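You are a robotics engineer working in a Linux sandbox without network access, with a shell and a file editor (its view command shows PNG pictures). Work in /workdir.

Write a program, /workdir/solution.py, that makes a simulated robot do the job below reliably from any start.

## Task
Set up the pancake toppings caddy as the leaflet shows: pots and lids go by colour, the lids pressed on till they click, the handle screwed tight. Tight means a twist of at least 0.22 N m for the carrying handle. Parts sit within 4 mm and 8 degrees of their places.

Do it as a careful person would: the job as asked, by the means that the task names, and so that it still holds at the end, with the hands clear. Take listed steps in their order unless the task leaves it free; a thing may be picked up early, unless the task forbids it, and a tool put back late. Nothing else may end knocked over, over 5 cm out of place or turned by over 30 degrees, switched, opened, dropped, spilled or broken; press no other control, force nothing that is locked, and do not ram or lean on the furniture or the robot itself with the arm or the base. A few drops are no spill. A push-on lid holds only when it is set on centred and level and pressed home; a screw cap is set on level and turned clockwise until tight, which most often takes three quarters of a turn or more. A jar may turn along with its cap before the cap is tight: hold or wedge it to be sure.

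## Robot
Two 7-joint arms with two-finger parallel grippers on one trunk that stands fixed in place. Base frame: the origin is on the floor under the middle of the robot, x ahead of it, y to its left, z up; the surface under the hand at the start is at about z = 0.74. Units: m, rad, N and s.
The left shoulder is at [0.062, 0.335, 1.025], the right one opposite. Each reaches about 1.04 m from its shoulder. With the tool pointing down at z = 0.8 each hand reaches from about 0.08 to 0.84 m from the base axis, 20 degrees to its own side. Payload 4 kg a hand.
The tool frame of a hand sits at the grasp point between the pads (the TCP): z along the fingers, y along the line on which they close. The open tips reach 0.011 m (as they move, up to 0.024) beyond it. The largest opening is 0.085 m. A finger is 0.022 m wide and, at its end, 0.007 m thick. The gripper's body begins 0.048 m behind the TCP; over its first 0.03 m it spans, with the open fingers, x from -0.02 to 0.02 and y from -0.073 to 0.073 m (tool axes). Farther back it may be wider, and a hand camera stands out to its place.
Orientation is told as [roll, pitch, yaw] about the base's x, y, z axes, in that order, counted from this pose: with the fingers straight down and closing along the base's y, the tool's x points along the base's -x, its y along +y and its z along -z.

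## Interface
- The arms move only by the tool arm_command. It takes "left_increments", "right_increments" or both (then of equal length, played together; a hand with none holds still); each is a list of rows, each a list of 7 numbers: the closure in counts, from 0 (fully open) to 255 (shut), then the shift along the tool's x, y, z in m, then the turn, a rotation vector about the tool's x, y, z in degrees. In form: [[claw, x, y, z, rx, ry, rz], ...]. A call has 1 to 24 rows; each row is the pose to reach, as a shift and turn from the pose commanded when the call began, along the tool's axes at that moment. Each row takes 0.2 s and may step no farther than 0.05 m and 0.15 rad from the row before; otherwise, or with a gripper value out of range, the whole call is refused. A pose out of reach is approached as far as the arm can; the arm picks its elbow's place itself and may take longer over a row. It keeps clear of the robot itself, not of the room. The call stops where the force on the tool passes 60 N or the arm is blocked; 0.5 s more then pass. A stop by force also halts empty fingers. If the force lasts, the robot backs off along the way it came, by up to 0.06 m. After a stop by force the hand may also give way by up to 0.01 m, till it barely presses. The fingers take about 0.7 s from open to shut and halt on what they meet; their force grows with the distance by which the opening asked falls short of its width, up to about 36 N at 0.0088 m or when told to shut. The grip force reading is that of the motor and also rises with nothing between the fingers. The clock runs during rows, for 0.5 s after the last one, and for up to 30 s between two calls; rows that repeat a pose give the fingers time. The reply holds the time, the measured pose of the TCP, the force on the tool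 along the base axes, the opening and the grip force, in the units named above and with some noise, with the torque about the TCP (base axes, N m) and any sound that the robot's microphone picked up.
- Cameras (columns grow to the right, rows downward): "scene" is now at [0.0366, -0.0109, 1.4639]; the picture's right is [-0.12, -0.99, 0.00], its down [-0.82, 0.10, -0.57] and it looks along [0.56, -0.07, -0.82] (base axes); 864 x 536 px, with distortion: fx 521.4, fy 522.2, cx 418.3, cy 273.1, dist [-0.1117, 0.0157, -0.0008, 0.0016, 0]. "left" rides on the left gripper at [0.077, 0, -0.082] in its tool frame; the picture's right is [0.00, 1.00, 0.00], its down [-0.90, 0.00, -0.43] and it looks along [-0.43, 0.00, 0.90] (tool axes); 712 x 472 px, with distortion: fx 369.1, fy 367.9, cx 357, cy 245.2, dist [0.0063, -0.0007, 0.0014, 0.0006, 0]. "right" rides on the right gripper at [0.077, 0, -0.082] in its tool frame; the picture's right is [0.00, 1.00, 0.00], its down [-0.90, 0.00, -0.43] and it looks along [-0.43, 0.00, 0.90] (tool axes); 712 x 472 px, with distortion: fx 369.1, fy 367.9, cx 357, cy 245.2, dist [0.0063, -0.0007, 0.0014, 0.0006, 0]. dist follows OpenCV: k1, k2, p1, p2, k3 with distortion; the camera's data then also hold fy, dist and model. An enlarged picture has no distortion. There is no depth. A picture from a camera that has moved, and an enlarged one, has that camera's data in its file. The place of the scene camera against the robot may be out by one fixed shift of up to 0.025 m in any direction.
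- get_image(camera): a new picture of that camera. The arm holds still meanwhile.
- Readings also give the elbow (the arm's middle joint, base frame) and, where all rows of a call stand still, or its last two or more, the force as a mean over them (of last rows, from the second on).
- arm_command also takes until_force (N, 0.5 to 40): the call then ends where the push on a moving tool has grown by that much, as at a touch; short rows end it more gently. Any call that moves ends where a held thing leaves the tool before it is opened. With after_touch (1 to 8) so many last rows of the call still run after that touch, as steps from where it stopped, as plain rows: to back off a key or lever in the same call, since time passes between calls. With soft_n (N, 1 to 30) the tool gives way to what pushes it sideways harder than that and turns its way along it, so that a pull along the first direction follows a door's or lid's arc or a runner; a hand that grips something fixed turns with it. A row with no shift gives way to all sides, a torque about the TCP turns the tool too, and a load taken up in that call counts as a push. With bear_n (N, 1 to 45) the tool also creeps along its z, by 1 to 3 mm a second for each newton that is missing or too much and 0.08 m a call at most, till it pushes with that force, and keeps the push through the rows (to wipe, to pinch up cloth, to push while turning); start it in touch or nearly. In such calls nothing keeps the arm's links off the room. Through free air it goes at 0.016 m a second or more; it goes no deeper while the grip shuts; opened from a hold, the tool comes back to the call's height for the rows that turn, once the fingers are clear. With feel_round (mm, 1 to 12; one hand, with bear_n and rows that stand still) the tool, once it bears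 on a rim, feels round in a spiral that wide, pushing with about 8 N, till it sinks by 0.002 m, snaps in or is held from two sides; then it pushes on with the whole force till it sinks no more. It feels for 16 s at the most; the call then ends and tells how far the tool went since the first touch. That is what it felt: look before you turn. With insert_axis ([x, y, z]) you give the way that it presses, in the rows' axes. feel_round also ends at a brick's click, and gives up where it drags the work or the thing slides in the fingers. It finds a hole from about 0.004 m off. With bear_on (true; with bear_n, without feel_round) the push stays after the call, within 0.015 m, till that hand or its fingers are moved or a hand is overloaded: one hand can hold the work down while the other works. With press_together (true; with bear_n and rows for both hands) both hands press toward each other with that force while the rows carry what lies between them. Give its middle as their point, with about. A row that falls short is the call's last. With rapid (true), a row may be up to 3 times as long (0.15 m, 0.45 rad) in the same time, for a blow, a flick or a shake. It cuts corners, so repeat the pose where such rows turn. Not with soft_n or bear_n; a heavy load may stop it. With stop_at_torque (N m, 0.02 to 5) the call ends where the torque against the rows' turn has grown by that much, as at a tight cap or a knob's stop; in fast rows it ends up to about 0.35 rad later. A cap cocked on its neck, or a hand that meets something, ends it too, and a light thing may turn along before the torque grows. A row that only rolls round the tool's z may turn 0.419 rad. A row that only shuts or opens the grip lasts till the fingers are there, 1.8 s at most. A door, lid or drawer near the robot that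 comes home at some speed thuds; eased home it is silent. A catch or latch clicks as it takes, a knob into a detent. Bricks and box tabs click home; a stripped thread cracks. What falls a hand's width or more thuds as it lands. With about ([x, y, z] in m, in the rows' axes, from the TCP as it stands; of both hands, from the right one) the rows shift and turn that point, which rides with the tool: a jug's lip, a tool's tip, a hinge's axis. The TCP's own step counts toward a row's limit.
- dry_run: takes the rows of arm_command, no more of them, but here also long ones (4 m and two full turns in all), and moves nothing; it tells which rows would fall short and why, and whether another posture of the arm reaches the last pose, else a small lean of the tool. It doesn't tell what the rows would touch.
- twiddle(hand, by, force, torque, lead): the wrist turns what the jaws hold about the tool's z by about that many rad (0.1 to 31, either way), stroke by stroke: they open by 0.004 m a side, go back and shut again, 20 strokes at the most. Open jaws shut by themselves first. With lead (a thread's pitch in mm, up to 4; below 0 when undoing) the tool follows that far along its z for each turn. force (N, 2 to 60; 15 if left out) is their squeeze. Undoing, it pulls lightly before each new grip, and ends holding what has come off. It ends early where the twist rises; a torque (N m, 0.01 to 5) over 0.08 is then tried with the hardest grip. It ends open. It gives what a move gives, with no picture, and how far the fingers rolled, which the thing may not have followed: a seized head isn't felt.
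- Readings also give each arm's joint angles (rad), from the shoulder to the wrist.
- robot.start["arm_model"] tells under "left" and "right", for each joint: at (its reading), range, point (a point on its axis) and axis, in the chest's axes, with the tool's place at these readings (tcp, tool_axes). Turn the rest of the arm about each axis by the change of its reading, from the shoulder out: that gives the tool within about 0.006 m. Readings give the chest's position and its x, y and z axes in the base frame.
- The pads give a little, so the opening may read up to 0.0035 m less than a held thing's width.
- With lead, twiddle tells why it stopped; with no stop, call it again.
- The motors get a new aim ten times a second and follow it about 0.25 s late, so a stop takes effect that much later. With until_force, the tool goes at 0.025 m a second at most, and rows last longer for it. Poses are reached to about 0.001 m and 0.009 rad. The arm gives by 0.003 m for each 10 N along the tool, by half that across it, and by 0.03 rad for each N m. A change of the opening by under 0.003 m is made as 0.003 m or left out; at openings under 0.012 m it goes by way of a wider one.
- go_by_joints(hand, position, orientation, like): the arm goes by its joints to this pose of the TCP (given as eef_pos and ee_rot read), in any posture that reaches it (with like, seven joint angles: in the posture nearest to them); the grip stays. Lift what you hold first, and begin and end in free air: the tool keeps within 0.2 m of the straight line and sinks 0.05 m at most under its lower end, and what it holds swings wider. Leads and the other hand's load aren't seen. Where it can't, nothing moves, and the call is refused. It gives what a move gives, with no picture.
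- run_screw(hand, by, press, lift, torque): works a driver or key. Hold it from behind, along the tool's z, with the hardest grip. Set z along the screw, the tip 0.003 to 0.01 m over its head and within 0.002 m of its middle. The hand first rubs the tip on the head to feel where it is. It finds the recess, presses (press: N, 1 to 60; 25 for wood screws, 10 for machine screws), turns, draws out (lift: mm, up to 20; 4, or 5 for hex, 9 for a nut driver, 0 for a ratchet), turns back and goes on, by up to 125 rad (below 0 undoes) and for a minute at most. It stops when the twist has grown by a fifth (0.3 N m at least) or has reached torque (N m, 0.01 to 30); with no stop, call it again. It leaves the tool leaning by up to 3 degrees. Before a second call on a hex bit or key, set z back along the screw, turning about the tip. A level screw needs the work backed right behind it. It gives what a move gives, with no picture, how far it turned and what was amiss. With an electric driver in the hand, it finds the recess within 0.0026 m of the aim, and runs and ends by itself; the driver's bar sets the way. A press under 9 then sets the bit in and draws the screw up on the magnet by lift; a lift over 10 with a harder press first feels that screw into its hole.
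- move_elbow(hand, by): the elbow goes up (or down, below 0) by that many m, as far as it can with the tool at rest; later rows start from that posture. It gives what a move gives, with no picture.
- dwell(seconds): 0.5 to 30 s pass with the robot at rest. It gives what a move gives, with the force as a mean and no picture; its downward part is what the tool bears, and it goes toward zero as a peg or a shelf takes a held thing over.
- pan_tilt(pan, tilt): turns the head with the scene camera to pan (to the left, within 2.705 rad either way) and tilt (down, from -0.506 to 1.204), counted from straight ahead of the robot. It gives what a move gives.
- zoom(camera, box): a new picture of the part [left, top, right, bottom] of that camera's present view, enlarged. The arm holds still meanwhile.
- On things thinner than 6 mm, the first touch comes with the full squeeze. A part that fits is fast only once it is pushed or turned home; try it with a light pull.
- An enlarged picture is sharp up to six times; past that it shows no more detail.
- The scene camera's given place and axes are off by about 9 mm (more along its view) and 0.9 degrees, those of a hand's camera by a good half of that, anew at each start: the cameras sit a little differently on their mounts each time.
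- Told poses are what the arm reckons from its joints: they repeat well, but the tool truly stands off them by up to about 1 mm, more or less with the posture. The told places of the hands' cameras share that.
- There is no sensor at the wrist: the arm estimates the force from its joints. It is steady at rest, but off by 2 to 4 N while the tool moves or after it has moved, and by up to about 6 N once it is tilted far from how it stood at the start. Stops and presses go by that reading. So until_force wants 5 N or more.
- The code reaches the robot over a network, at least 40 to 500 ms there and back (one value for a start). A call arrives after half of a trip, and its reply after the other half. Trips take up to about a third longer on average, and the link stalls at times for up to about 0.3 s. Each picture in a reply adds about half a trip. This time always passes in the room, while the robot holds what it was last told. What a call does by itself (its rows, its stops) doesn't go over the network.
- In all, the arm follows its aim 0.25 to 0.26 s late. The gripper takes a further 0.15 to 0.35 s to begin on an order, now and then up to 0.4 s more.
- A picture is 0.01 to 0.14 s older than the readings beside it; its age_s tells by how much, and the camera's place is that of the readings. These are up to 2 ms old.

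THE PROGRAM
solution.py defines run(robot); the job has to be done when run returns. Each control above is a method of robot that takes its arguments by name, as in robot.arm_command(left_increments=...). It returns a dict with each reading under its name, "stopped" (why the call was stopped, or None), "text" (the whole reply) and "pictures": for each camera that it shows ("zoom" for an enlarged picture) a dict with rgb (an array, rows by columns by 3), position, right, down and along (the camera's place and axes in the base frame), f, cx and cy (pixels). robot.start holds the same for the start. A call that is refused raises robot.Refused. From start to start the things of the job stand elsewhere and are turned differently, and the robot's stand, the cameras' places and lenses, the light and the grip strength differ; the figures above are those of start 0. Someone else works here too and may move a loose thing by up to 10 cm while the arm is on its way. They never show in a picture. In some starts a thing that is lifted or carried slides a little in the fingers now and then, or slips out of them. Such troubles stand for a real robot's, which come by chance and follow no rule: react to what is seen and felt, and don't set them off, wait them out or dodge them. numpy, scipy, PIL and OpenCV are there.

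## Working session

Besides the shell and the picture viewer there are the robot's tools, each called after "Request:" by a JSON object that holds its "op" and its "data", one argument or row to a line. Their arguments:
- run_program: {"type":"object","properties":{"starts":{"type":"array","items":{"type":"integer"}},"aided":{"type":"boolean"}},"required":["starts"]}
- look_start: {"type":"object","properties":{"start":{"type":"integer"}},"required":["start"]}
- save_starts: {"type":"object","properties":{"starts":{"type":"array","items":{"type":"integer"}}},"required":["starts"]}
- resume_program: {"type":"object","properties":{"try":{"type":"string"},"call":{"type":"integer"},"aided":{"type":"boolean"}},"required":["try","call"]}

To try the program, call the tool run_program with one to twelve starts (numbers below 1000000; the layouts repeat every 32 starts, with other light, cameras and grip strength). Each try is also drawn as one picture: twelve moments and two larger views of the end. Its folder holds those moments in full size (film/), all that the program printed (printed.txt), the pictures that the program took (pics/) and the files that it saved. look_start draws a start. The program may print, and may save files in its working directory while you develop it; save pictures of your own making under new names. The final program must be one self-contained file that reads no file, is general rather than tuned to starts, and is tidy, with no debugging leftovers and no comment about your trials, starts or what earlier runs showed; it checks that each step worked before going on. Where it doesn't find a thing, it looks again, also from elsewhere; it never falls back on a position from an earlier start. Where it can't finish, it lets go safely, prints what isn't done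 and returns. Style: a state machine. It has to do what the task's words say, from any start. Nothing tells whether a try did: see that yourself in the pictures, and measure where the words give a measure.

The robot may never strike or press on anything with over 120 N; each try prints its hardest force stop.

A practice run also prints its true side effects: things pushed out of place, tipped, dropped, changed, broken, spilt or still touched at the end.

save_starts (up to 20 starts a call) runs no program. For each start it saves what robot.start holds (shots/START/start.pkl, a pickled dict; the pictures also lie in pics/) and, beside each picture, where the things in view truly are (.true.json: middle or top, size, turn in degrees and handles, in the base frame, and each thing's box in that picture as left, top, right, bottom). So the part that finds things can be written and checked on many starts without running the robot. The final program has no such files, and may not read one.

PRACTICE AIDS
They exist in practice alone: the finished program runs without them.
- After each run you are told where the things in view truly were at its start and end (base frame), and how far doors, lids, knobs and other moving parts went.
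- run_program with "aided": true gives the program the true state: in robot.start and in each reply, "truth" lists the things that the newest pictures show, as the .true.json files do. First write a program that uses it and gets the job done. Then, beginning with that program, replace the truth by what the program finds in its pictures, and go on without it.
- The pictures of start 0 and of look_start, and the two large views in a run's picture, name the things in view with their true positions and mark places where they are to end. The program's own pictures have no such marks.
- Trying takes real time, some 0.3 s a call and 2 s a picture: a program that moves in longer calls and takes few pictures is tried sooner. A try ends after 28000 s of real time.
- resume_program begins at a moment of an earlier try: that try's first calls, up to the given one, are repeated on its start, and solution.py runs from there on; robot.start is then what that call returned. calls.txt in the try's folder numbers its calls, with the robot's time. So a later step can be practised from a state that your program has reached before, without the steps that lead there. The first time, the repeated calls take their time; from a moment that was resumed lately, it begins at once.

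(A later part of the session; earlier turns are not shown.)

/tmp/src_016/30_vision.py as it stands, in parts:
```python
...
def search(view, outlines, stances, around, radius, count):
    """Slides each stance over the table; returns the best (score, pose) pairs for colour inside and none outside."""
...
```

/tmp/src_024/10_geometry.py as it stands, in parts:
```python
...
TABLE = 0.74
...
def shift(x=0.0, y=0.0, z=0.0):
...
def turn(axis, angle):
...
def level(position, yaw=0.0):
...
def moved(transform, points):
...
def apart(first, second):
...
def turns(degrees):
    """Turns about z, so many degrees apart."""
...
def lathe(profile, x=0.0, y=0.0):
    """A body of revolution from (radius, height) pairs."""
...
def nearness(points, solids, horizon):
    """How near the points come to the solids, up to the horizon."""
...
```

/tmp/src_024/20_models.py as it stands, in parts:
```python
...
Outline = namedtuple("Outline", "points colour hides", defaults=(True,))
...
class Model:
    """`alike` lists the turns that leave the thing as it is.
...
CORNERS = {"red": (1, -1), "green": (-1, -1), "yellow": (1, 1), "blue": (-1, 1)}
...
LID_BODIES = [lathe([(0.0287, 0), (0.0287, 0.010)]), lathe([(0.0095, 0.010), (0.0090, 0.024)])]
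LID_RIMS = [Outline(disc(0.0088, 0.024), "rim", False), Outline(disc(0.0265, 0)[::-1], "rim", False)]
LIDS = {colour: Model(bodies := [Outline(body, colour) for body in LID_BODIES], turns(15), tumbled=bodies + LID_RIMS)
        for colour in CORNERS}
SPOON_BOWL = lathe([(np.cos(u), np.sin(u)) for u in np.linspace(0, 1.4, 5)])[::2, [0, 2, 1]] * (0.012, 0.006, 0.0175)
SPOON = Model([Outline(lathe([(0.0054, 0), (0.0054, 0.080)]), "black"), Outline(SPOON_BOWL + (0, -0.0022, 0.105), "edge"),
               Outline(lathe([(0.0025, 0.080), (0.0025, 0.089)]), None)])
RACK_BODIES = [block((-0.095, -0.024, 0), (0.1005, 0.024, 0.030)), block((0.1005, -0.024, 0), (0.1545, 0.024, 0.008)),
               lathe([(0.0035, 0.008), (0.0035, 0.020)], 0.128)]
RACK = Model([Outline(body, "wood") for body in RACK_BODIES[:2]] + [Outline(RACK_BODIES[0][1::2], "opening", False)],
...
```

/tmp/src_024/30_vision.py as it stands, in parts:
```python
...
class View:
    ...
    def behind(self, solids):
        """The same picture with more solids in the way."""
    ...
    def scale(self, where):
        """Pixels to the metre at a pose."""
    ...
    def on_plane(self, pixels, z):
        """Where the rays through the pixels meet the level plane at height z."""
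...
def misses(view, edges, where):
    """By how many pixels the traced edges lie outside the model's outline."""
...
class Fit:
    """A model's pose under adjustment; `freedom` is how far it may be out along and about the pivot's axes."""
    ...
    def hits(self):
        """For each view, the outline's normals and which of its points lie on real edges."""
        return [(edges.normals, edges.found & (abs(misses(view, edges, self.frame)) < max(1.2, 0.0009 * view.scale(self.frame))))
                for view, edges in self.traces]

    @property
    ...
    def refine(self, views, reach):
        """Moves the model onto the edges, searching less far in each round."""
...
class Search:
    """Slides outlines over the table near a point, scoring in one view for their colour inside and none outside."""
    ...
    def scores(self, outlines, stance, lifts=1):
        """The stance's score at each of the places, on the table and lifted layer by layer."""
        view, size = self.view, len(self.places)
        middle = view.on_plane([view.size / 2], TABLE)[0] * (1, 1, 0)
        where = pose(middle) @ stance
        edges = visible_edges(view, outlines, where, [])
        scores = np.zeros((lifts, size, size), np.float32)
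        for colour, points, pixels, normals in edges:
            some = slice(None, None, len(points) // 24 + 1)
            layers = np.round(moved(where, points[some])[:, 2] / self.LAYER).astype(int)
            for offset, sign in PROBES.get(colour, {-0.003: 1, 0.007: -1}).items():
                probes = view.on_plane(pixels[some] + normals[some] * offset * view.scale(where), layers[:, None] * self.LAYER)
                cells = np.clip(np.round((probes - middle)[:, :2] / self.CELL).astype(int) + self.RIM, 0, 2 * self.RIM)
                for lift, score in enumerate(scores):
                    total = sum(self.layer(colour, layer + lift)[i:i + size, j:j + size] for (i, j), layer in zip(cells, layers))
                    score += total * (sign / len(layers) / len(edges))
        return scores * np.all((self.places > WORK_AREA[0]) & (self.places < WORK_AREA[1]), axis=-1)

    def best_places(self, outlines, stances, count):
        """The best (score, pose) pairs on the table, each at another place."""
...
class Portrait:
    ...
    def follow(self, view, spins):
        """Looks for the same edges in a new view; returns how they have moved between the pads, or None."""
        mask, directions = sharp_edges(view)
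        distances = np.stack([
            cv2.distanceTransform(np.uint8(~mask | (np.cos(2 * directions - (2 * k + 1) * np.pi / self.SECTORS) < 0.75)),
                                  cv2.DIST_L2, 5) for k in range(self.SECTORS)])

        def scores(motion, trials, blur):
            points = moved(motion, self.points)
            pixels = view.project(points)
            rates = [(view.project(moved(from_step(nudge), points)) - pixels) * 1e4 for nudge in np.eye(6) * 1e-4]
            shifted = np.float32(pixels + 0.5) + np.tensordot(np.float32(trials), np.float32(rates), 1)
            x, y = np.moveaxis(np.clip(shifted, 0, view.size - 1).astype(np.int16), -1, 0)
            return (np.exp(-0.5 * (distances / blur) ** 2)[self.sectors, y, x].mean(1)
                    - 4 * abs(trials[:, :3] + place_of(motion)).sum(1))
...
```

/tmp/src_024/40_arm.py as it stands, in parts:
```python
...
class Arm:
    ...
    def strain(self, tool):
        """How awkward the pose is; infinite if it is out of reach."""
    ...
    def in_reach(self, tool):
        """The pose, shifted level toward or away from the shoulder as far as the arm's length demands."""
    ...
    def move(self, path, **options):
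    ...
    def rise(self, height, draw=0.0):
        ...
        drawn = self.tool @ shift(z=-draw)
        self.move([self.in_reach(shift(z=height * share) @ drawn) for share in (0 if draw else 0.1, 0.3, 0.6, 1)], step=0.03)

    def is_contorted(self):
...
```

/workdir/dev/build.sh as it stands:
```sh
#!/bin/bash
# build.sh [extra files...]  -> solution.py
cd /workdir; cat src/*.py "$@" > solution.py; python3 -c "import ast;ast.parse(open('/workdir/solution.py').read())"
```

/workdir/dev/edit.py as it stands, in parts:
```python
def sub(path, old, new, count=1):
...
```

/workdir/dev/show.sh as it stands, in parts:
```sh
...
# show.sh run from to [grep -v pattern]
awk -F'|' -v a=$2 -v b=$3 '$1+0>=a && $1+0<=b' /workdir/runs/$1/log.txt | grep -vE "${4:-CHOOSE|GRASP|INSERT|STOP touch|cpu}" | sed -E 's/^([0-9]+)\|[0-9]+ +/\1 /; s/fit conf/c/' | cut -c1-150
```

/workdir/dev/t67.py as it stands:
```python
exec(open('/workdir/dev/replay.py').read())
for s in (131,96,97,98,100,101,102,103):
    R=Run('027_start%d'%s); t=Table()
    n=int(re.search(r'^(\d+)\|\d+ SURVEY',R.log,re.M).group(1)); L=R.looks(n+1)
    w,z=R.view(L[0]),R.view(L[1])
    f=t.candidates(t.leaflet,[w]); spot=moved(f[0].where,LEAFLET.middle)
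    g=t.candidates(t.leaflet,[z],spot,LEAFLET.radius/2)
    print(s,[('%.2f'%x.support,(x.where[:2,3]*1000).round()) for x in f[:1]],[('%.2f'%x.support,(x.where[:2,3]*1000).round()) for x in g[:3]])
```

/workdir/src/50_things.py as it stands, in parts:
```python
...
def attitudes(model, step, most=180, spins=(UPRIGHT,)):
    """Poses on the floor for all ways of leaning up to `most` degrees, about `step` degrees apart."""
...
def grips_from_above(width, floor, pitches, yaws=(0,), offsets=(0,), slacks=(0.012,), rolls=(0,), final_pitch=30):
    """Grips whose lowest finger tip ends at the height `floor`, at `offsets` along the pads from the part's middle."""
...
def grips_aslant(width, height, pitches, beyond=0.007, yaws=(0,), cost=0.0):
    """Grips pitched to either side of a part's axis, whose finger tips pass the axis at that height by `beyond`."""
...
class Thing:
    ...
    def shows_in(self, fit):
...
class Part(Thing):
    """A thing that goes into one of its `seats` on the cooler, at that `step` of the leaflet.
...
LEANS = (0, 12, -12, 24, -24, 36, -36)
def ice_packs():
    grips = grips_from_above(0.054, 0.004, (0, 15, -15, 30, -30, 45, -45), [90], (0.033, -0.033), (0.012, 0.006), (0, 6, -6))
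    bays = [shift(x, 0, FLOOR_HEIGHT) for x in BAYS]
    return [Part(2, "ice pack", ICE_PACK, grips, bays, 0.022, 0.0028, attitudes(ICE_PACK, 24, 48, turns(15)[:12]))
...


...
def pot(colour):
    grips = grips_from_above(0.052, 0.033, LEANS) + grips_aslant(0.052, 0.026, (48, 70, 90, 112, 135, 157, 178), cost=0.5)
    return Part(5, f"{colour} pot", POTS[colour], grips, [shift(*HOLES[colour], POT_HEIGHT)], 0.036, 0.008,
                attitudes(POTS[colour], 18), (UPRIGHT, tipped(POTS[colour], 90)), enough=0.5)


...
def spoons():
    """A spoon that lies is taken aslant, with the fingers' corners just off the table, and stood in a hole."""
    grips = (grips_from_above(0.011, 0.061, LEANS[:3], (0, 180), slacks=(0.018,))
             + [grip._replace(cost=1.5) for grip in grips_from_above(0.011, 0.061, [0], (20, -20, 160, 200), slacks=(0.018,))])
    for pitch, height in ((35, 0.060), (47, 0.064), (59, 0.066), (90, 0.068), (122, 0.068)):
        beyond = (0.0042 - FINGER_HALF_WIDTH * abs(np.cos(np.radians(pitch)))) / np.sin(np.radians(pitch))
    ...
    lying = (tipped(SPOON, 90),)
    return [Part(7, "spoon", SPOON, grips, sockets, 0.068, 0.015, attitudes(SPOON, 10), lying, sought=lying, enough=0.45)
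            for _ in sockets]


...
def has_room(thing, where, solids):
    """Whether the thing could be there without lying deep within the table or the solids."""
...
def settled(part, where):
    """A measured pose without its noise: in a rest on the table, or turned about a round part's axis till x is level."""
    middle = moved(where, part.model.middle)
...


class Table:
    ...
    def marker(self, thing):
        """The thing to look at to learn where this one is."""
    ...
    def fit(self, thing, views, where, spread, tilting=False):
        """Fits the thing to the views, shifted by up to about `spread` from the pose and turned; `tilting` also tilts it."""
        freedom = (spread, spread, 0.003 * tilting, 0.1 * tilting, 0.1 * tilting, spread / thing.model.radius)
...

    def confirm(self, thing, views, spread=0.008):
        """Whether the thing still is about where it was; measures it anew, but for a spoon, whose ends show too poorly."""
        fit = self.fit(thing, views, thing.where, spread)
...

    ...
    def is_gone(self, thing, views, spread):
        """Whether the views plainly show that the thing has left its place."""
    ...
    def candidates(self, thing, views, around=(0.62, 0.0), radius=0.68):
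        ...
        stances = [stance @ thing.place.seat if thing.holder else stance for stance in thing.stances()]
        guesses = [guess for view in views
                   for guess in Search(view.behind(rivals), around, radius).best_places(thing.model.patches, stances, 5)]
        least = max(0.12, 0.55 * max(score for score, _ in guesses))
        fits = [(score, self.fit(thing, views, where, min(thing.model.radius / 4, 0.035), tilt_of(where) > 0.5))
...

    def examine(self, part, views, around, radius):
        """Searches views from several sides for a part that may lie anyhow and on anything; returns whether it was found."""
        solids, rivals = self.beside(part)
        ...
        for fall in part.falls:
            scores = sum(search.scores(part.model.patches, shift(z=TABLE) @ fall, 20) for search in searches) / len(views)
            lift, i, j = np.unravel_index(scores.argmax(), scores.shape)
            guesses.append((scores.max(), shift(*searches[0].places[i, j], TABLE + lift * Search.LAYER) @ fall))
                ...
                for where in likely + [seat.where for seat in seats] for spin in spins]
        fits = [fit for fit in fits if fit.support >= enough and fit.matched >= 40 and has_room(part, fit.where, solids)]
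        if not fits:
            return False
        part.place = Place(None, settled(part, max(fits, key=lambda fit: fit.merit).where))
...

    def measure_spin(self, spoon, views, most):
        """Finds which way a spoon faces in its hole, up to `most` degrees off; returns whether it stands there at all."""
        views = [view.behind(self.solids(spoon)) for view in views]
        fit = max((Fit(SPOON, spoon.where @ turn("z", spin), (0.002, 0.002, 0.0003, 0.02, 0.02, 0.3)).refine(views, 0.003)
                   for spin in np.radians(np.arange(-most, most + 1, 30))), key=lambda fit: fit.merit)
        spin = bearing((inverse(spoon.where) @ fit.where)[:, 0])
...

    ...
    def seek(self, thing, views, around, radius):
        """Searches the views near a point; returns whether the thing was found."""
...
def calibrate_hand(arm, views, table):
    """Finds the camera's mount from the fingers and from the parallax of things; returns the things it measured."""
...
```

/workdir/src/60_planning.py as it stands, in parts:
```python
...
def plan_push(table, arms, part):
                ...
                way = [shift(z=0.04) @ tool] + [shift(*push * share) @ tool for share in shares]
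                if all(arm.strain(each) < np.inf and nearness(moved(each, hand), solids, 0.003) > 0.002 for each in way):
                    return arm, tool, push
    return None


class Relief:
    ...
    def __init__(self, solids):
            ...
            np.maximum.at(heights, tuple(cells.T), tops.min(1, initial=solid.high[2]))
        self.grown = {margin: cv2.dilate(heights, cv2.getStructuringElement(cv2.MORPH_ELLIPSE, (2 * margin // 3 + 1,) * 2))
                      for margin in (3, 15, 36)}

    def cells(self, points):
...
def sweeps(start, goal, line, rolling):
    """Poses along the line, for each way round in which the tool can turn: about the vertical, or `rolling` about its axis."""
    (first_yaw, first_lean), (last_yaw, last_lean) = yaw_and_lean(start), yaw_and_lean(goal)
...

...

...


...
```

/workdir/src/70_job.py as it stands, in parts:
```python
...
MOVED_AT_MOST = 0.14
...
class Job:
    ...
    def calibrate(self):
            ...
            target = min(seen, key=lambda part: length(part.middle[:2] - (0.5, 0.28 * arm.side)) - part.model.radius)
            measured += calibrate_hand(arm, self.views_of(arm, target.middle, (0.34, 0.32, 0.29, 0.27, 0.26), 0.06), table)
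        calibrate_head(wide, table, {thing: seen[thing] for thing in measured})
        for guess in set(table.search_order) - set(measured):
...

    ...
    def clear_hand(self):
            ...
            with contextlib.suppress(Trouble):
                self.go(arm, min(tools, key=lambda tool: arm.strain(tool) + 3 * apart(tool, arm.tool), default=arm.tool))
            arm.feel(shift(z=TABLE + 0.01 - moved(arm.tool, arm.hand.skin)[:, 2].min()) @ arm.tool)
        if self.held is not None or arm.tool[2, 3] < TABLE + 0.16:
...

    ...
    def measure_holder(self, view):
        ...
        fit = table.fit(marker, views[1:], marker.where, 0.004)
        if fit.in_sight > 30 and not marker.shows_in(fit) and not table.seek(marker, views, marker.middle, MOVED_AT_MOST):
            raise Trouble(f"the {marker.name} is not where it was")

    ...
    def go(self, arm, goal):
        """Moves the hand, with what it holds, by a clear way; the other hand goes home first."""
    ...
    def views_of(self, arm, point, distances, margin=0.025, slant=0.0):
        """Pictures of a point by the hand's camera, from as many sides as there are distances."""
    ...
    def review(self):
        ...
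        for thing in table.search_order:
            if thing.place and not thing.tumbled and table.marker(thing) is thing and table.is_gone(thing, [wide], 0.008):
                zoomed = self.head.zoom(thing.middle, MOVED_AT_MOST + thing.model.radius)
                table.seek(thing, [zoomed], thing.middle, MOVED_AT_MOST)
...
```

```bash
cd /workdir; cp -r src /tmp/src_027; python3 - <<'E'
exec(open('dev/edit.py').read())
sub('20_models.py', '''LIDS = {colour: Model(bodies := [Outline(body, colour) for body in LID_BODIES], turns(15), tumbled=bodies + LID_RIMS)
        for colour in CORNERS}
''', '''LIDS = {colour: Model([Outline(body, colour) for body in LID_BODIES], turns(15),
                      tumbled=[Outline(body, colour) for body in LID_BODIES] + LID_RIMS) for colour in CORNERS}
''')
sub('20_models.py', '''SPOON = Model([Outline(lathe([(0.0054, 0), (0.0054, 0.080)]), "black"), Outline(SPOON_BOWL + (0, -0.0022, 0.105), "edge"),
               Outline(lathe([(0.0025, 0.080), (0.0025, 0.089)]), None)])
''', '''SPOON = Model([Outline(lathe([(0.0054, 0), (0.0054, 0.080)]), "black"),
               Outline(SPOON_BOWL + (0, -0.0022, 0.105), "edge"),
               Outline(lathe([(0.0025, 0.080), (0.0025, 0.089)]), None)])
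''')
sub('30_vision.py', '''        return [(edges.normals, edges.found & (abs(misses(view, edges, self.frame)) < max(1.2, 0.0009 * view.scale(self.frame))))
                for view, edges in self.traces]
''', '''        for view, edges in self.traces:
            tolerance = max(1.2, 0.0009 * view.scale(self.frame))
            yield edges.normals, edges.found & (abs(misses(view, edges, self.frame)) < tolerance)
''')
sub('30_vision.py', '''                probes = view.on_plane(pixels[some] + normals[some] * offset * view.scale(where), layers[:, None] * self.LAYER)
                cells = np.clip(np.round((probes - middle)[:, :2] / self.CELL).astype(int) + self.RIM, 0, 2 * self.RIM)
                for lift, score in enumerate(scores):
                    total = sum(self.layer(colour, layer + lift)[i:i + size, j:j + size] for (i, j), layer in zip(cells, layers))
''', '''                probed = pixels[some] + normals[some] * offset * view.scale(where)
                probes = view.on_plane(probed, layers[:, None] * self.LAYER)
                cells = np.clip(np.round((probes - middle)[:, :2] / self.CELL).astype(int) + self.RIM, 0, 2 * self.RIM)
                for lift, score in enumerate(scores):
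                    total = sum(self.layer(colour, layer + lift)[i:i + size, j:j + size]
                                for (i, j), layer in zip(cells, layers))
''')
sub('30_vision.py', '''        distances = np.stack([
            cv2.distanceTransform(np.uint8(~mask | (np.cos(2 * directions - (2 * k + 1) * np.pi / self.SECTORS) < 0.75)),
                                  cv2.DIST_L2, 5) for k in range(self.SECTORS)])
''', '''        others = (np.cos(2 * directions - (2 * k + 1) * np.pi / self.SECTORS) < 0.75 for k in range(self.SECTORS))
        distances = np.stack([cv2.distanceTransform(np.uint8(~mask | other), cv2.DIST_L2, 5) for other in others])
''')
sub('40_arm.py', '''        self.move([self.in_reach(shift(z=height * share) @ drawn) for share in (0 if draw else 0.1, 0.3, 0.6, 1)], step=0.03)
''', '''        shares = (0 if draw else 0.1, 0.3, 0.6, 1)
        self.move([self.in_reach(shift(z=height * share) @ drawn) for share in shares], step=0.03)
''')
sub('50_things.py', '''    grips = grips_from_above(0.054, 0.004, (0, 15, -15, 30, -30, 45, -45), [90], (0.033, -0.033), (0.012, 0.006), (0, 6, -6))
''', '''    grips = grips_from_above(0.054, 0.004, (0, 15, -15, 30, -30, 45, -45), yaws=[90], offsets=(0.033, -0.033),
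                             slacks=(0.012, 0.006), rolls=(0, 6, -6))
''')
sub('50_things.py', '''    grips = grips_from_above(0.052, 0.033, LEANS) + grips_aslant(0.052, 0.026, (48, 70, 90, 112, 135, 157, 178), cost=0.5)
''', '''    grips = (grips_from_above(0.052, 0.033, LEANS)
             + grips_aslant(0.052, 0.026, (48, 70, 90, 112, 135, 157, 178), cost=0.5))
''')
sub('50_things.py', '''    grips = (grips_from_above(0.011, 0.061, LEANS[:3], (0, 180), slacks=(0.018,))
             + [grip._replace(cost=1.5) for grip in grips_from_above(0.011, 0.061, [0], (20, -20, 160, 200), slacks=(0.018,))])
''', '''    square = grips_from_above(0.011, 0.061, LEANS[:3], (0, 180), slacks=(0.018,))
    skew = grips_from_above(0.011, 0.061, [0], (20, -20, 160, 200), slacks=(0.018,))
    grips = square + [grip._replace(cost=1.5) for grip in skew]
''')
sub('50_things.py', '''    return [Part(7, "spoon", SPOON, grips, sockets, 0.068, 0.015, attitudes(SPOON, 10), lying, sought=lying, enough=0.45)
            for _ in sockets]
''', '''    return [Part(7, "spoon", SPOON, grips, sockets, 0.068, 0.015, attitudes(SPOON, 10), lying,
                 sought=lying, enough=0.45) for _ in sockets]
''')
sub('50_things.py', '''"""A measured pose without its noise: in a rest on the table, or turned about a round part's axis till x is level."""''',
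 '''"""A measured pose without its noise: in a rest on the table, or with a round part's x turned level."""''')
sub('50_things.py', '''"""Fits the thing to the views, shifted by up to about `spread` from the pose and turned; `tilting` also tilts it."""''',
 '''"""Fits the thing to the views, turned and up to about `spread` from the pose; `tilting` also tilts it."""''')
sub('50_things.py', '''"""Whether the thing still is about where it was; measures it anew, but for a spoon, whose ends show too poorly."""''',
 '''"""Whether the thing is about where it was; measures it anew, but for a spoon, whose ends show too poorly."""''')
sub('50_things.py', '''        guesses = [guess for view in views
                   for guess in Search(view.behind(rivals), around, radius).best_places(thing.model.patches, stances, 5)]
''', '''        searches = (Search(view.behind(rivals), around, radius) for view in views)
        guesses = [guess for search in searches for guess in search.best_places(thing.model.patches, stances, 5)]
''')
sub('50_things.py', '''"""Searches views from several sides for a part that may lie anyhow and on anything; returns whether it was found."""''',
 '''"""Searches views from several sides for a part that may lie anyhow and anywhere; returns whether it did."""'''.replace("returns whether it did","True if it is found"))
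sub('50_things.py', '''            scores = sum(search.scores(part.model.patches, shift(z=TABLE) @ fall, 20) for search in searches) / len(views)
''', '''            scores = np.mean([search.scores(part.model.patches, shift(z=TABLE) @ fall, 20) for search in searches], 0)
''')
sub('50_things.py', '''        fits = [fit for fit in fits if fit.support >= enough and fit.matched >= 40 and has_room(part, fit.where, solids)]
''', '''        fits = [fit for fit in fits
                if fit.support >= enough and fit.matched >= 40 and has_room(part, fit.where, solids)]
''')
sub('50_things.py', '''"""Finds which way a spoon faces in its hole, up to `most` degrees off; returns whether it stands there at all."""''',
 '''"""Finds which way a spoon faces in its hole, up to `most` degrees off; returns whether it stands there."""''')
sub('50_things.py', '''        fit = max((Fit(SPOON, spoon.where @ turn("z", spin), (0.002, 0.002, 0.0003, 0.02, 0.02, 0.3)).refine(views, 0.003)
''', '''        freedom = (0.002, 0.002, 0.0003, 0.02, 0.02, 0.3)
        fit = max((Fit(SPOON, spoon.where @ turn("z", spin), freedom).refine(views, 0.003)
''')
sub('60_planning.py', '''                if all(arm.strain(each) < np.inf and nearness(moved(each, hand), solids, 0.003) > 0.002 for each in way):
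''', '''                if all(arm.strain(at) < np.inf and nearness(moved(at, hand), solids, 0.003) > 0.002 for at in way):
''')
sub('60_planning.py', '''        self.grown = {margin: cv2.dilate(heights, cv2.getStructuringElement(cv2.MORPH_ELLIPSE, (2 * margin // 3 + 1,) * 2))
                      for margin in (3, 15, 36)}
''', '''        brushes = {mm: cv2.getStructuringElement(cv2.MORPH_ELLIPSE, (2 * mm // 3 + 1,) * 2) for mm in (3, 15, 36)}
        self.grown = {mm: cv2.dilate(heights, brush) for mm, brush in brushes.items()}
''')
sub('60_planning.py', '''"""Poses along the line, for each way round in which the tool can turn: about the vertical, or `rolling` about its axis."""''',
 '''"""Poses along the line, for both ways round: the tool turns about the vertical, or is `rolling` about its axis."""''')
sub('70_job.py', '''            measured += calibrate_hand(arm, self.views_of(arm, target.middle, (0.34, 0.32, 0.29, 0.27, 0.26), 0.06), table)
''', '''            views = self.views_of(arm, target.middle, (0.34, 0.32, 0.29, 0.27, 0.26), margin=0.06)
            measured += calibrate_hand(arm, views, table)
''')
sub('70_job.py', '''                self.go(arm, min(tools, key=lambda tool: arm.strain(tool) + 3 * apart(tool, arm.tool), default=arm.tool))
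''', '''                tools.sort(key=lambda tool: arm.strain(tool) + 3 * apart(tool, arm.tool))
                self.go(arm, tools[0] if tools else arm.tool)
''')
sub('70_job.py', '''        if fit.in_sight > 30 and not marker.shows_in(fit) and not table.seek(marker, views, marker.middle, MOVED_AT_MOST):
''', '''        missing = fit.in_sight > 30 and not marker.shows_in(fit)
        if missing and not table.seek(marker, views, marker.middle, MOVED_AT_MOST):
''')
sub('70_job.py', '''            if thing.place and not thing.tumbled and table.marker(thing) is thing and table.is_gone(thing, [wide], 0.008):
''', '''            followed = thing.place and not thing.tumbled and table.marker(thing) is thing
            if followed and table.is_gone(thing, [wide], 0.008):
''')
E
awk 'length>120 {print FILENAME":"FNR": "length}' src/*.py; dev/build.sh; python3 dev/t67.py | head -2; cat /workdir/runs/027_start98/printed.txt
```

```text
131 [('0.91', array([787., -44.]))] [('0.77', array([786., -45.]))]
96 [('0.95', array([792., -73.]))] [('0.75', array([789., -74.])), ('0.74', array([789., -74.]))]
Not done: ice pack, ice pack, deck, handle, red pot, green pot, yellow pot, blue pot, red lid, green lid, yellow lid, blue lid, spoon, spoon, spoon, spoon
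```

```bash
cd /workdir; cp -r src /tmp/src_028; dev/build.sh dev/debug.py
```

```text
(no output)
```

Request:
{"op": "run_program", "data": {
  "starts": [131,200,201,203,205,206],
  "aided": true
}}

```text
start 131: the program ran to its end; ended at 1163 s after 615 calls; force stops 0; side effects: none; picture: runs/028_start131/film.png
truly, at the start (base frame, m): marble cooler middle [0.582, -0.031, 0.783], turned -102.0 degrees; ice pack middle [0.735, 0.087, 0.748], turned 0.0 degrees; ice pack middle [0.735, -0.08, 0.748], turned 0.0 degrees; sour cream pot middle [0.708, -0.293, 0.766], turned 15.0 degrees; apple sauce pot middle [0.54, -0.21, 0.766], turned -98.0 degrees; chives pot middle [0.701, -0.216, 0.766], turned -88.0 degrees; cranberry pot middle [0.618, -0.305, 0.766], turned -74.0 degrees; caddy deck middle [0.466, 0.266, 0.754], turned 18.0 degrees; topping spoon middle [0.745, 0.435, 0.809], turned -87.0 degrees; topping spoon middle [0.748, 0.385, 0.809], turned -87.0 degrees; topping spoon middle [0.75, 0.335, 0.809], turned -87.0 degrees; topping spoon middle [0.752, 0.285, 0.809], turned -87.0 degrees; blue pot lid middle [0.892, -0.339, 0.752], turned -65.0 degrees; yellow pot lid middle [0.528, -0.299, 0.752], turned -50.0 degrees; green pot lid middle [0.694, -0.451, 0.752], turned -75.0 degrees; red pot lid middle [0.331, -0.202, 0.752], turned -127.0 degrees
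truly, at the end (base frame, m): marble cooler middle [0.582, -0.031, 0.783], turned -102.0 degrees; sour cream pot middle [0.533, -0.072, 0.797], turned 47.0 degrees; apple sauce pot middle [0.554, 0.026, 0.797], turned -42.0 degrees; chives pot middle [0.609, -0.088, 0.797], turned -54.0 degrees; cranberry pot middle [0.631, 0.009, 0.797], turned -48.0 degrees; caddy deck middle [0.582, -0.031, 0.799], turned 78.0 degrees; topping spoon middle [0.64, 0.053, 0.815], turned 77.0 degrees; topping spoon middle [0.564, 0.07, 0.815], turned 78.0 degrees; topping spoon middle [0.522, -0.116, 0.815], turned 77.0 degrees; topping spoon middle [0.599, -0.133, 0.815], turned 79.0 degrees; blue pot lid middle [0.533, -0.072, 0.828], turned -70.0 degrees; yellow pot lid middle [0.554, 0.026, 0.828], turned 4.0 degrees; green pot lid middle [0.609, -0.088, 0.828], turned -75.0 degrees; red pot lid middle [0.631, 0.009, 0.828], turned -76.0 degrees; carrying handle middle [0.582, -0.031, 0.846], turned 148.0 degrees; end cap middle [0.505, 0.495, 0.748], turned -90.0 degrees
The caddy is set up.

start 200: the program ran to its end; ended at 1156 s after 629 calls; force stops 1, the hardest at 60 N; side effects: none; picture: runs/028_start200/film.png
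truly, at the start (base frame, m): marble cooler middle [0.554, 0.0, 0.783], turned -176.0 degrees; ice pack middle [0.749, 0.07, 0.748], turned 5.0 degrees; ice pack middle [0.721, -0.082, 0.748], turned 2.0 degrees; sour cream pot middle [0.753, -0.286, 0.766], turned 10.0 degrees; apple sauce pot middle [0.597, -0.19, 0.766], turned -121.0 degrees; chives pot middle [0.701, -0.198, 0.766], turned -83.0 degrees; cranberry pot middle [0.677, -0.284, 0.766], turned -101.0 degrees; caddy deck middle [0.444, 0.3, 0.754], turned 132.0 degrees; topping spoon middle [0.66, 0.398, 0.809], turned -83.0 degrees; topping spoon middle [0.666, 0.348, 0.809], turned -83.0 degrees; topping spoon middle [0.672, 0.299, 0.809], turned -83.0 degrees; topping spoon middle [0.677, 0.249, 0.809], turned -83.0 degrees; blue pot lid middle [0.729, -0.392, 0.752], turned -57.0 degrees; yellow pot lid middle [0.382, -0.317, 0.752], turned -127.0 degrees; green pot lid middle [0.513, -0.332, 0.752], turned -107.0 degrees; red pot lid middle [0.372, -0.135, 0.752], turned 168.0 degrees
truly, at the end (base frame, m): marble cooler middle [0.554, -0.004, 0.783], turned -175.0 degrees; ice pack middle [0.505, -0.008, 0.762], turned 5.0 degrees; sour cream pot middle [0.606, -0.038, 0.797], turned -34.0 degrees; apple sauce pot middle [0.506, -0.047, 0.797], turned -108.0 degrees; chives pot middle [0.601, 0.039, 0.797], turned -67.0 degrees; cranberry pot middle [0.5, 0.032, 0.797], turned -132.0 degrees; caddy deck middle [0.553, -0.004, 0.799], turned -175.0 degrees; topping spoon middle [0.645, 0.043, 0.815], turned -175.0 degrees; topping spoon middle [0.456, 0.028, 0.815], turned -176.0 degrees; topping spoon middle [0.462, -0.05, 0.815], turned -176.0 degrees; topping spoon middle [0.651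, -0.035, 0.815], turned -176.0 degrees; blue pot lid middle [0.606, -0.038, 0.828], turned -28.0 degrees; yellow pot lid middle [0.506, -0.047, 0.828], turned -85.0 degrees; green pot lid middle [0.601, 0.039, 0.828], turned -70.0 degrees; red pot lid middle [0.5, 0.032, 0.828], turned -176.0 degrees; carrying handle middle [0.554, -0.004, 0.846], turned -155.0 degrees
red pot: right arm: stopped in row 4 (right hand): the held thing left the tool; the commanded pose is now the measured one
blue pot: right arm: stopped in row 4 (right hand): the held thing left the tool; the commanded pose is now the measured one
The caddy is set up.

start 201: the program ran to its end; ended at 979 s after 588 calls; force stops 0; side effects: none; picture: runs/028_start201/film.png
truly, at the start (base frame, m): marble cooler middle [0.587, 0.028, 0.783], turned -96.0 degrees; ice pack middle [0.74, 0.183, 0.748], turned 0.0 degrees; ice pack middle [0.741, -0.014, 0.748], turned -2.0 degrees; sour cream pot middle [0.848, -0.233, 0.766], turned -37.0 degrees; apple sauce pot middle [0.626, -0.171, 0.766], turned -101.0 degrees; chives pot middle [0.703, -0.154, 0.766], turned -80.0 degrees; cranberry pot middle [0.683, -0.292, 0.766], turned 33.0 degrees; caddy deck middle [0.472, 0.365, 0.754], turned 26.0 degrees; topping spoon middle [0.667, 0.398, 0.809], turned -93.0 degrees; topping spoon middle [0.664, 0.348, 0.809], turned -93.0 degrees; topping spoon middle [0.661, 0.298, 0.809], turned -93.0 degrees; topping spoon middle [0.658, 0.248, 0.809], turned -93.0 degrees; blue pot lid middle [0.769, -0.395, 0.752], turned 90.0 degrees; yellow pot lid middle [0.43, -0.215, 0.752], turned -95.0 degrees; green pot lid middle [0.492, -0.344, 0.752], turned 36.0 degrees; red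 pot lid middle [0.535, -0.15, 0.752], turned -110.0 degrees
truly, at the end (base frame, m): marble cooler middle [0.587, 0.028, 0.783], turned -96.0 degrees; sour cream pot middle [0.632, 0.072, 0.797], turned 113.0 degrees; apple sauce pot middle [0.621, -0.026, 0.797], turned -35.0 degrees; chives pot middle [0.555, 0.081, 0.797], turned -19.0 degrees; cranberry pot middle [0.543, -0.017, 0.797], turned 71.0 degrees; caddy deck middle [0.588, 0.028, 0.799], turned -96.0 degrees; topping spoon middle [0.616, -0.071, 0.815], turned -96.0 degrees; topping spoon middle [0.539, -0.062, 0.815], turned -96.0 degrees; topping spoon middle [0.559, 0.127, 0.815], turned -96.0 degrees; topping spoon middle [0.637, 0.118, 0.815], turned -95.0 degrees; blue pot lid middle [0.632, 0.072, 0.828], turned 125.0 degrees; yellow pot lid middle [0.621, -0.026, 0.828], turned -122.0 degrees; green pot lid middle [0.555, 0.081, 0.828], turned 107.0 degrees; red pot lid middle [0.543, -0.017, 0.828], turned -91.0 degrees; carrying handle middle [0.587, 0.028, 0.846], turned 83.0 degrees; end cap middle [0.505, 0.545, 0.748], turned -90.0 degrees
The caddy is set up.

start 203: the program ran to its end; ended at 1973 s after 776 calls; force stops 0; side effects: none; picture: runs/028_start203/film.png
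truly, at the start (base frame, m): marble cooler middle [0.501, -0.019, 0.783], turned -162.0 degrees; ice pack middle [0.715, 0.073, 0.748], turned -12.0 degrees; ice pack middle [0.735, -0.08, 0.748], turned 0.0 degrees; sour cream pot middle [0.778, -0.3, 0.766], turned -118.0 degrees; apple sauce pot middle [0.592, -0.202, 0.766], turned 134.0 degrees; chives pot middle [0.721, -0.199, 0.766], turned -98.0 degrees; cranberry pot middle [0.599, -0.297, 0.766], turned -36.0 degrees; caddy deck middle [0.415, 0.259, 0.754], turned 97.0 degrees; topping spoon middle [0.666, 0.419, 0.809], turned -77.0 degrees; topping spoon middle [0.677, 0.37, 0.809], turned -77.0 degrees; topping spoon middle [0.689, 0.322, 0.809], turned -77.0 degrees; topping spoon middle [0.7, 0.273, 0.809], turned -77.0 degrees; blue pot lid middle [0.772, -0.402, 0.752], turned 135.0 degrees; yellow pot lid middle [0.395, -0.28, 0.752], turned -143.0 degrees; green pot lid middle [0.456, -0.455, 0.752], turned -110.0 degrees; red pot lid middle [0.491, -0.212, 0.752], turned 114.0 degrees
truly, at the end (base frame, m): marble cooler middle [0.502, -0.019, 0.783], turned -162.0 degrees; ice pack middle [0.549, -0.002, 0.762], turned 19.0 degrees; ice pack middle [0.454, -0.035, 0.762], turned 19.0 degrees; sour cream pot middle [0.443, 0.004, 0.797], turned -129.0 degrees; apple sauce pot middle [0.537, 0.034, 0.797], turned 152.0 degrees; chives pot middle [0.466, -0.071, 0.797], turned -85.0 degrees; cranberry pot middle [0.561, -0.04, 0.797], turned -44.0 degrees; caddy deck middle [0.502, -0.018, 0.799], turned 18.0 degrees; topping spoon middle [0.579, 0.049, 0.815], turned 18.0 degrees; topping spoon middle [0.604, -0.025, 0.815], turned 19.0 degrees; topping spoon middle [0.559, 0.259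, 0.746], turned 128.0 degrees; topping spoon middle [0.399, -0.01, 0.815], turned 18.0 degrees; blue pot lid middle [0.443, 0.004, 0.828], turned 163.0 degrees; yellow pot lid middle [0.537, 0.034, 0.828], turned -124.0 degrees; green pot lid middle [0.466, -0.071, 0.828], turned -53.0 degrees; red pot lid middle [0.561, -0.04, 0.828], turned 135.0 degrees
ice pack: it is no longer between the fingers
spoon: it faces the wrong way
spoon: it stopped 52 mm above its place
spoon: it slipped out of the fingers
spoon: no grip gets it to its place
spoon: no grip gets it to its place
spoon: no grip gets it to its place
spoon: no grip gets it to its place
spoon: no grip gets it to its place
spoon: no grip gets it to its place
spoon: no grip gets it to its place
spoon: no grip gets it to its place
Not done: spoon

start 205: the program ran to its end; ended at 1114 s after 649 calls; force stops 0; side effects: none; picture: runs/028_start205/film.png
truly, at the start (base frame, m): marble cooler middle [0.511, 0.027, 0.783], turned 142.0 degrees; ice pack middle [0.725, 0.123, 0.748], turned 175.0 degrees; ice pack middle [0.703, -0.031, 0.748], turned -3.0 degrees; sour cream pot middle [0.692, -0.241, 0.766], turned -82.0 degrees; apple sauce pot middle [0.561, -0.165, 0.766], turned -83.0 degrees; chives pot middle [0.721, -0.154, 0.766], turned -89.0 degrees; cranberry pot middle [0.606, -0.246, 0.766], turned -58.0 degrees; caddy deck middle [0.451, 0.336, 0.754], turned -94.0 degrees; topping spoon middle [0.728, 0.455, 0.809], turned -88.0 degrees; topping spoon middle [0.729, 0.405, 0.809], turned -88.0 degrees; topping spoon middle [0.731, 0.355, 0.809], turned -88.0 degrees; topping spoon middle [0.732, 0.305, 0.809], turned -88.0 degrees; blue pot lid middle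 [0.833, -0.263, 0.752], turned 56.0 degrees; yellow pot lid middle [0.52, -0.245, 0.752], turned -90.0 degrees; green pot lid middle [0.627, -0.362, 0.752], turned -11.0 degrees; red pot lid middle [0.396, -0.2, 0.752], turned 10.0 degrees
truly, at the end (base frame, m): marble cooler middle [0.511, 0.027, 0.783], turned 142.0 degrees; sour cream pot middle [0.526, -0.035, 0.797], turned 4.0 degrees; apple sauce pot middle [0.447, 0.027, 0.797], turned -123.0 degrees; chives pot middle [0.574, 0.026, 0.797], turned -97.0 degrees; cranberry pot middle [0.495, 0.089, 0.797], turned 17.0 degrees; caddy deck middle [0.511, 0.026, 0.799], turned 142.0 degrees; topping spoon middle [0.461, 0.116, 0.815], turned 142.0 degrees; topping spoon middle [0.609, -0.002, 0.815], turned 142.0 degrees; topping spoon middle [0.412, 0.055, 0.815], turned 142.0 degrees; topping spoon middle [0.561, -0.063, 0.815], turned 142.0 degrees; blue pot lid middle [0.526, -0.035, 0.828], turned 82.0 degrees; yellow pot lid middle [0.447, 0.027, 0.828], turned -61.0 degrees; green pot lid middle [0.574, 0.026, 0.828], turned 32.0 degrees; red pot lid middle [0.495, 0.089, 0.828], turned 34.0 degrees; carrying handle middle [0.511, 0.027, 0.846], turned -11.0 degrees; end cap middle [0.505, 0.545, 0.748], turned -90.0 degrees
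ice pack: right arm: stopped in row 4 (right hand): the held thing left the tool; the commanded pose is now the measured one
deck: left arm: stopped in row 6 (left hand): the held thing left the tool; the commanded pose is now the measured one
spoon: it faces the wrong way
The caddy is set up.

start 206: the program ran to its end; ended at 1604 s after 798 calls; force stops 0; side effects: none; picture: runs/028_start206/film.png
truly, at the start (base frame, m): marble cooler middle [0.555, -0.078, 0.783], turned 90.0 degrees; ice pack middle [0.898, 0.243, 0.748], turned -19.0 degrees; ice pack middle [0.726, -0.069, 0.748], turned -4.0 degrees; sour cream pot middle [0.855, -0.398, 0.766], turned 89.0 degrees; apple sauce pot middle [0.613, -0.264, 0.766], turned -76.0 degrees; chives pot middle [0.73, -0.256, 0.766], turned -107.0 degrees; cranberry pot middle [0.596, -0.381, 0.766], turned -87.0 degrees; caddy deck middle [0.456, 0.259, 0.754], turned 80.0 degrees; topping spoon middle [0.713, 0.363, 0.809], turned -92.0 degrees; topping spoon middle [0.711, 0.313, 0.809], turned -92.0 degrees; topping spoon middle [0.71, 0.263, 0.809], turned -92.0 degrees; topping spoon middle [0.708, 0.213, 0.809], turned -92.0 degrees; blue pot lid middle [0.709, -0.474, 0.752], turned 165.0 degrees; yellow pot lid middle [0.421, -0.249, 0.752], turned -80.0 degrees; green pot lid middle [0.523, -0.462, 0.752], turned -100.0 degrees; red pot lid middle [0.526, -0.257, 0.752], turned -91.0 degrees
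truly, at the end (base frame, m): marble cooler middle [0.554, -0.078, 0.783], turned 90.0 degrees; ice pack middle [0.555, -0.027, 0.762], turned -90.0 degrees; sour cream pot middle [0.514, -0.127, 0.797], turned 154.0 degrees; apple sauce pot middle [0.515, -0.029, 0.797], turned -135.0 degrees; chives pot middle [0.593, -0.127, 0.797], turned -146.0 degrees; cranberry pot middle [0.593, -0.029, 0.797], turned -26.0 degrees; caddy deck middle [0.554, -0.077, 0.799], turned 90.0 degrees; topping spoon middle [0.593, -0.172, 0.815], turned 90.0 degrees; topping spoon middle [0.515, -0.172, 0.815], turned 89.0 degrees; topping spoon middle [0.515, 0.017, 0.815], turned 90.0 degrees; topping spoon middle [0.593, 0.018, 0.815], turned 91.0 degrees; blue pot lid middle [0.514, -0.127, 0.828], turned -145.0 degrees; yellow pot lid middle [0.515, -0.029, 0.828], turned -97.0 degrees; green pot lid middle [0.593, -0.127, 0.828], turned -73.0 degrees; red pot lid middle [0.593, -0.029, 0.828], turned -64.0 degrees; carrying handle middle [0.554, -0.078, 0.846], turned 59.0 degrees
spoon: it stopped 43 mm above its place
spoon: it faces the wrong way
spoon: the fingers shut to 6 mm
spoon: it faces the wrong way
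spoon: it faces the wrong way
The caddy is set up.
```

```bash
cd /workdir; n=$(grep -n "TROUBLE" runs/028_start203/log.txt | sed -n 2p | cut -d: -f1); sed -n "$((n-22)),$((n+75))p" runs/028_start203/log.txt | grep -vE "STOP touch|cpu" | sed -E 's/^([0-9]+)\|[0-9]+ +/\1 /; s/fit conf/c/' | cut -c1-170
```

```text
468 c deck 0.90/175 (-0.4 -0.4 0.0)0.1d T(0.3 -0.1 -0.5)0.1d
473 INSERT spoon 
476 lean sank 0.0 h -0.1
476 RELEASE spoon at (-0.0 0.6 -0.1)0.4d F[ 1.1 -0.4  1.3]
483 c deck 0.81/436 (0.2 0.6 0.0)0.0d T(0.5 0.6 -0.5)0.1d
483 spin True 17.2 true [18.0]
483 CHOOSE spoon 
484 APPROACH spoon left cost 1.6 w11 yaw 103 lean 0 final True from (677.1 370.5 809.3) to (603.9 -24.9 754.0)
487 c spoon rack 0.88/290 (0.4 0.7 0.0)0.1d 
487 GRASP spoon 
490 c spoon rack 0.90/156 (-0.3 0.3 0.0)0.1d 
490 c spoon rack 0.86/444 (0.1 -0.2 0.0)0.1d 
493 CARRY spoon held (-0.3 0.0 0.1)0.0d gap 10.8
496 hold T(-1.2 0.2 -0.4)8.3d
496 c deck 0.99/155 (-0.3 -0.1 -0.0)0.1d T(0.2 0.5 -0.5)0.2d
501 INSERT spoon 
504 lean sank 0.0 h -0.3
504 RELEASE spoon at (-0.4 0.2 -0.3)0.2d F[ 1.1 -2.5  0.3]
511 c deck 0.90/287 (0.2 0.2 -0.0)0.0d T(0.4 0.7 -0.5)0.2d
511 spin True 10.1 true [10.0]
511 TROUBLE it faces the wrong way
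511 RECOVER spoon 
511 SURVEY spoon 
514 c leaflet 0.91/181 (0.0 0.1 0.0)0.1d 
514 c spoon rack 1.00/126 (0.6 -0.5 -0.0)0.1d 
514 c deck 0.96/152 (0.2 -0.0 0.0)0.2d T(0.6 0.7 -0.5)0.0d
514 CHOOSE spoon 
515 APPROACH spoon right cost 2.0 w11 yaw -170 lean 0 final True from (604.0 -25.0 815.3) to (604.0 -25.0 754.0)
518 c deck 0.99/142 (-0.2 -0.7 -0.0)0.1d T(0.4 -0.0 -0.5)0.1d
518 GRASP spoon 
525 c deck 0.91/90 (0.1 0.0 -0.0)0.0d T(0.5 0.0 -0.5)0.1d
525 c deck 0.94/233 (-0.0 -0.0 -0.0)0.0d T(0.5 0.0 -0.5)0.1d
528 CARRY spoon held (0.2 0.0 0.2)0.0d gap 10.8
530 hold T(-0.1 -0.1 0.5)-0.5d
530 c deck 0.99/148 (0.1 -0.2 -0.0)0.0d T(0.5 -0.2 -0.5)0.2d
535 INSERT spoon 
538 lean sank -0.4 h 0.1
538 RELEASE spoon at (0.6 0.3 0.1)0.4d F[ 2.2  1.5 -0.2]
545 c deck 0.92/250 (0.2 0.6 -0.0)0.1d T(-0.2 0.4 -0.5)0.1d
545 spin True 19.3 true [19.0]
545 CHOOSE spoon 
546 APPROACH spoon left cost 1.7 w11 yaw 103 lean 0 final True from (689.4 322.2 809.3) to (399.4 -10.0 754.0)
550 c spoon rack 0.91/337 (-0.1 0.1 0.0)0.0d 
550 GRASP spoon 
557 c spoon rack 0.94/225 (-0.4 -0.0 0.0)0.0d 
557 c spoon rack 0.92/554 (0.3 0.0 0.0)0.1d 
560 CARRY spoon held (-0.3 0.0 -0.5)0.0d gap 10.8
563 SLID (-12.2 2.2 8.6)15.4d
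563 hold C(-8.7 -6.2 19.9) tilt 11/5 z118
563 c deck 0.92/153 (0.0 -0.3 0.0)0.0d T(-0.2 0.1 -0.5)0.1d
565 hold C(-10.0 -4.2 18.2) tilt 1/9 z124
565 c deck 0.92/164 (-0.2 0.2 -0.0)0.1d T(-0.4 0.3 -0.5)0.2d
570 INSERT spoon 
573 lean sank 0.8 h 66.1
574 SLID (5.8 -0.1 6.4)4.1d
574 hold C(-5.3 -2.9 13.0) tilt 4/7 z123
575 arm_command     [-0.0002, -0.0015, -0.0074] che
578 lean sank 0.3 h 53.7
579 SLID (-3.8 0.1 -0.5)2.1d
579 hold C(-6.2 -4.6 10.6) tilt 3/9 z118
580 arm_command     [0.0015, -0.0008, -0.0013] ches
583 lean sank 0.1 h 51.9
584 hold C(-5.6 -5.2 9.1) tilt 3/9 z118
584 TROUBLE it stopped 52 mm above its place
584 RECOVER spoon 
585 CARRY spoon held (0.0 -0.0 0.0)0.0d gap 6.4
586 TROUBLE it slipped out of the fingers
586 RECOVER spoon 
590 SURVEY spoon 
592 c leaflet 0.91/181 (0.0 -0.1 0.0)0.0d 
592 c spoon rack 1.00/129 (0.3 -0.3 -0.0)0.1d 
592 c deck 0.96/153 (0.0 0.0 0.0)0.0d T(-0.4 0.4 -0.5)0.2d
592 cand spoon None 0.93/43@(511.8 222.7)C(1.3 1.1 -0.6) tilt 91/90 z6 0.63/46@(338.9 -562.3) 0.52/44@(573.7 271.3)
599 exam spoon 0.2 (394.9 -11.1) True (435.8 54.5 756.9) C(-143.2 5.5 -58.1) tilt 95/0 z75
607 exam spoon 0.06 (435.8 54.5) True (489.6 70.6 745.4) C(-89.4 21.6 -69.6) tilt 90/0 z75
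607 CHOOSE spoon 
608 APPROACH spoon left cost 1.6 w11 yaw 103 lean 0 final True from (700.9 273.3 809.3) to (399.2 -10.2 754.0)
613 c spoon rack 0.87/323 (-0.7 0.5 0.0)0.0d 
613 GRASP spoon 
620 c spoon rack 0.81/231 (0.1 -0.2 0.0)0.1d 
620 c spoon rack 0.85/554 (-0.0 0.1 0.0)0.0d 
623 CARRY spoon held (-0.8 0.0 -0.3)0.0d gap 10.8
626 hold T(-0.6 0.2 0.3)-0.5d
626 c deck 0.92/151 (0.1 -0.2 -0.0)0.1d T(-0.3 0.2 -0.5)0.3d
631 INSERT spoon 
634 lean sank 0.0 h 0.4
634 RELEASE spoon at (-0.1 -0.4 0.4)0.2d F[0.9 0.2 0. ]
641 c deck 0.95/276 (0.2 0.1 -0.0)0.0d T(-0.1 0.3 -0.5)0.3d
641 spin True 17.8 true [18.0]
```

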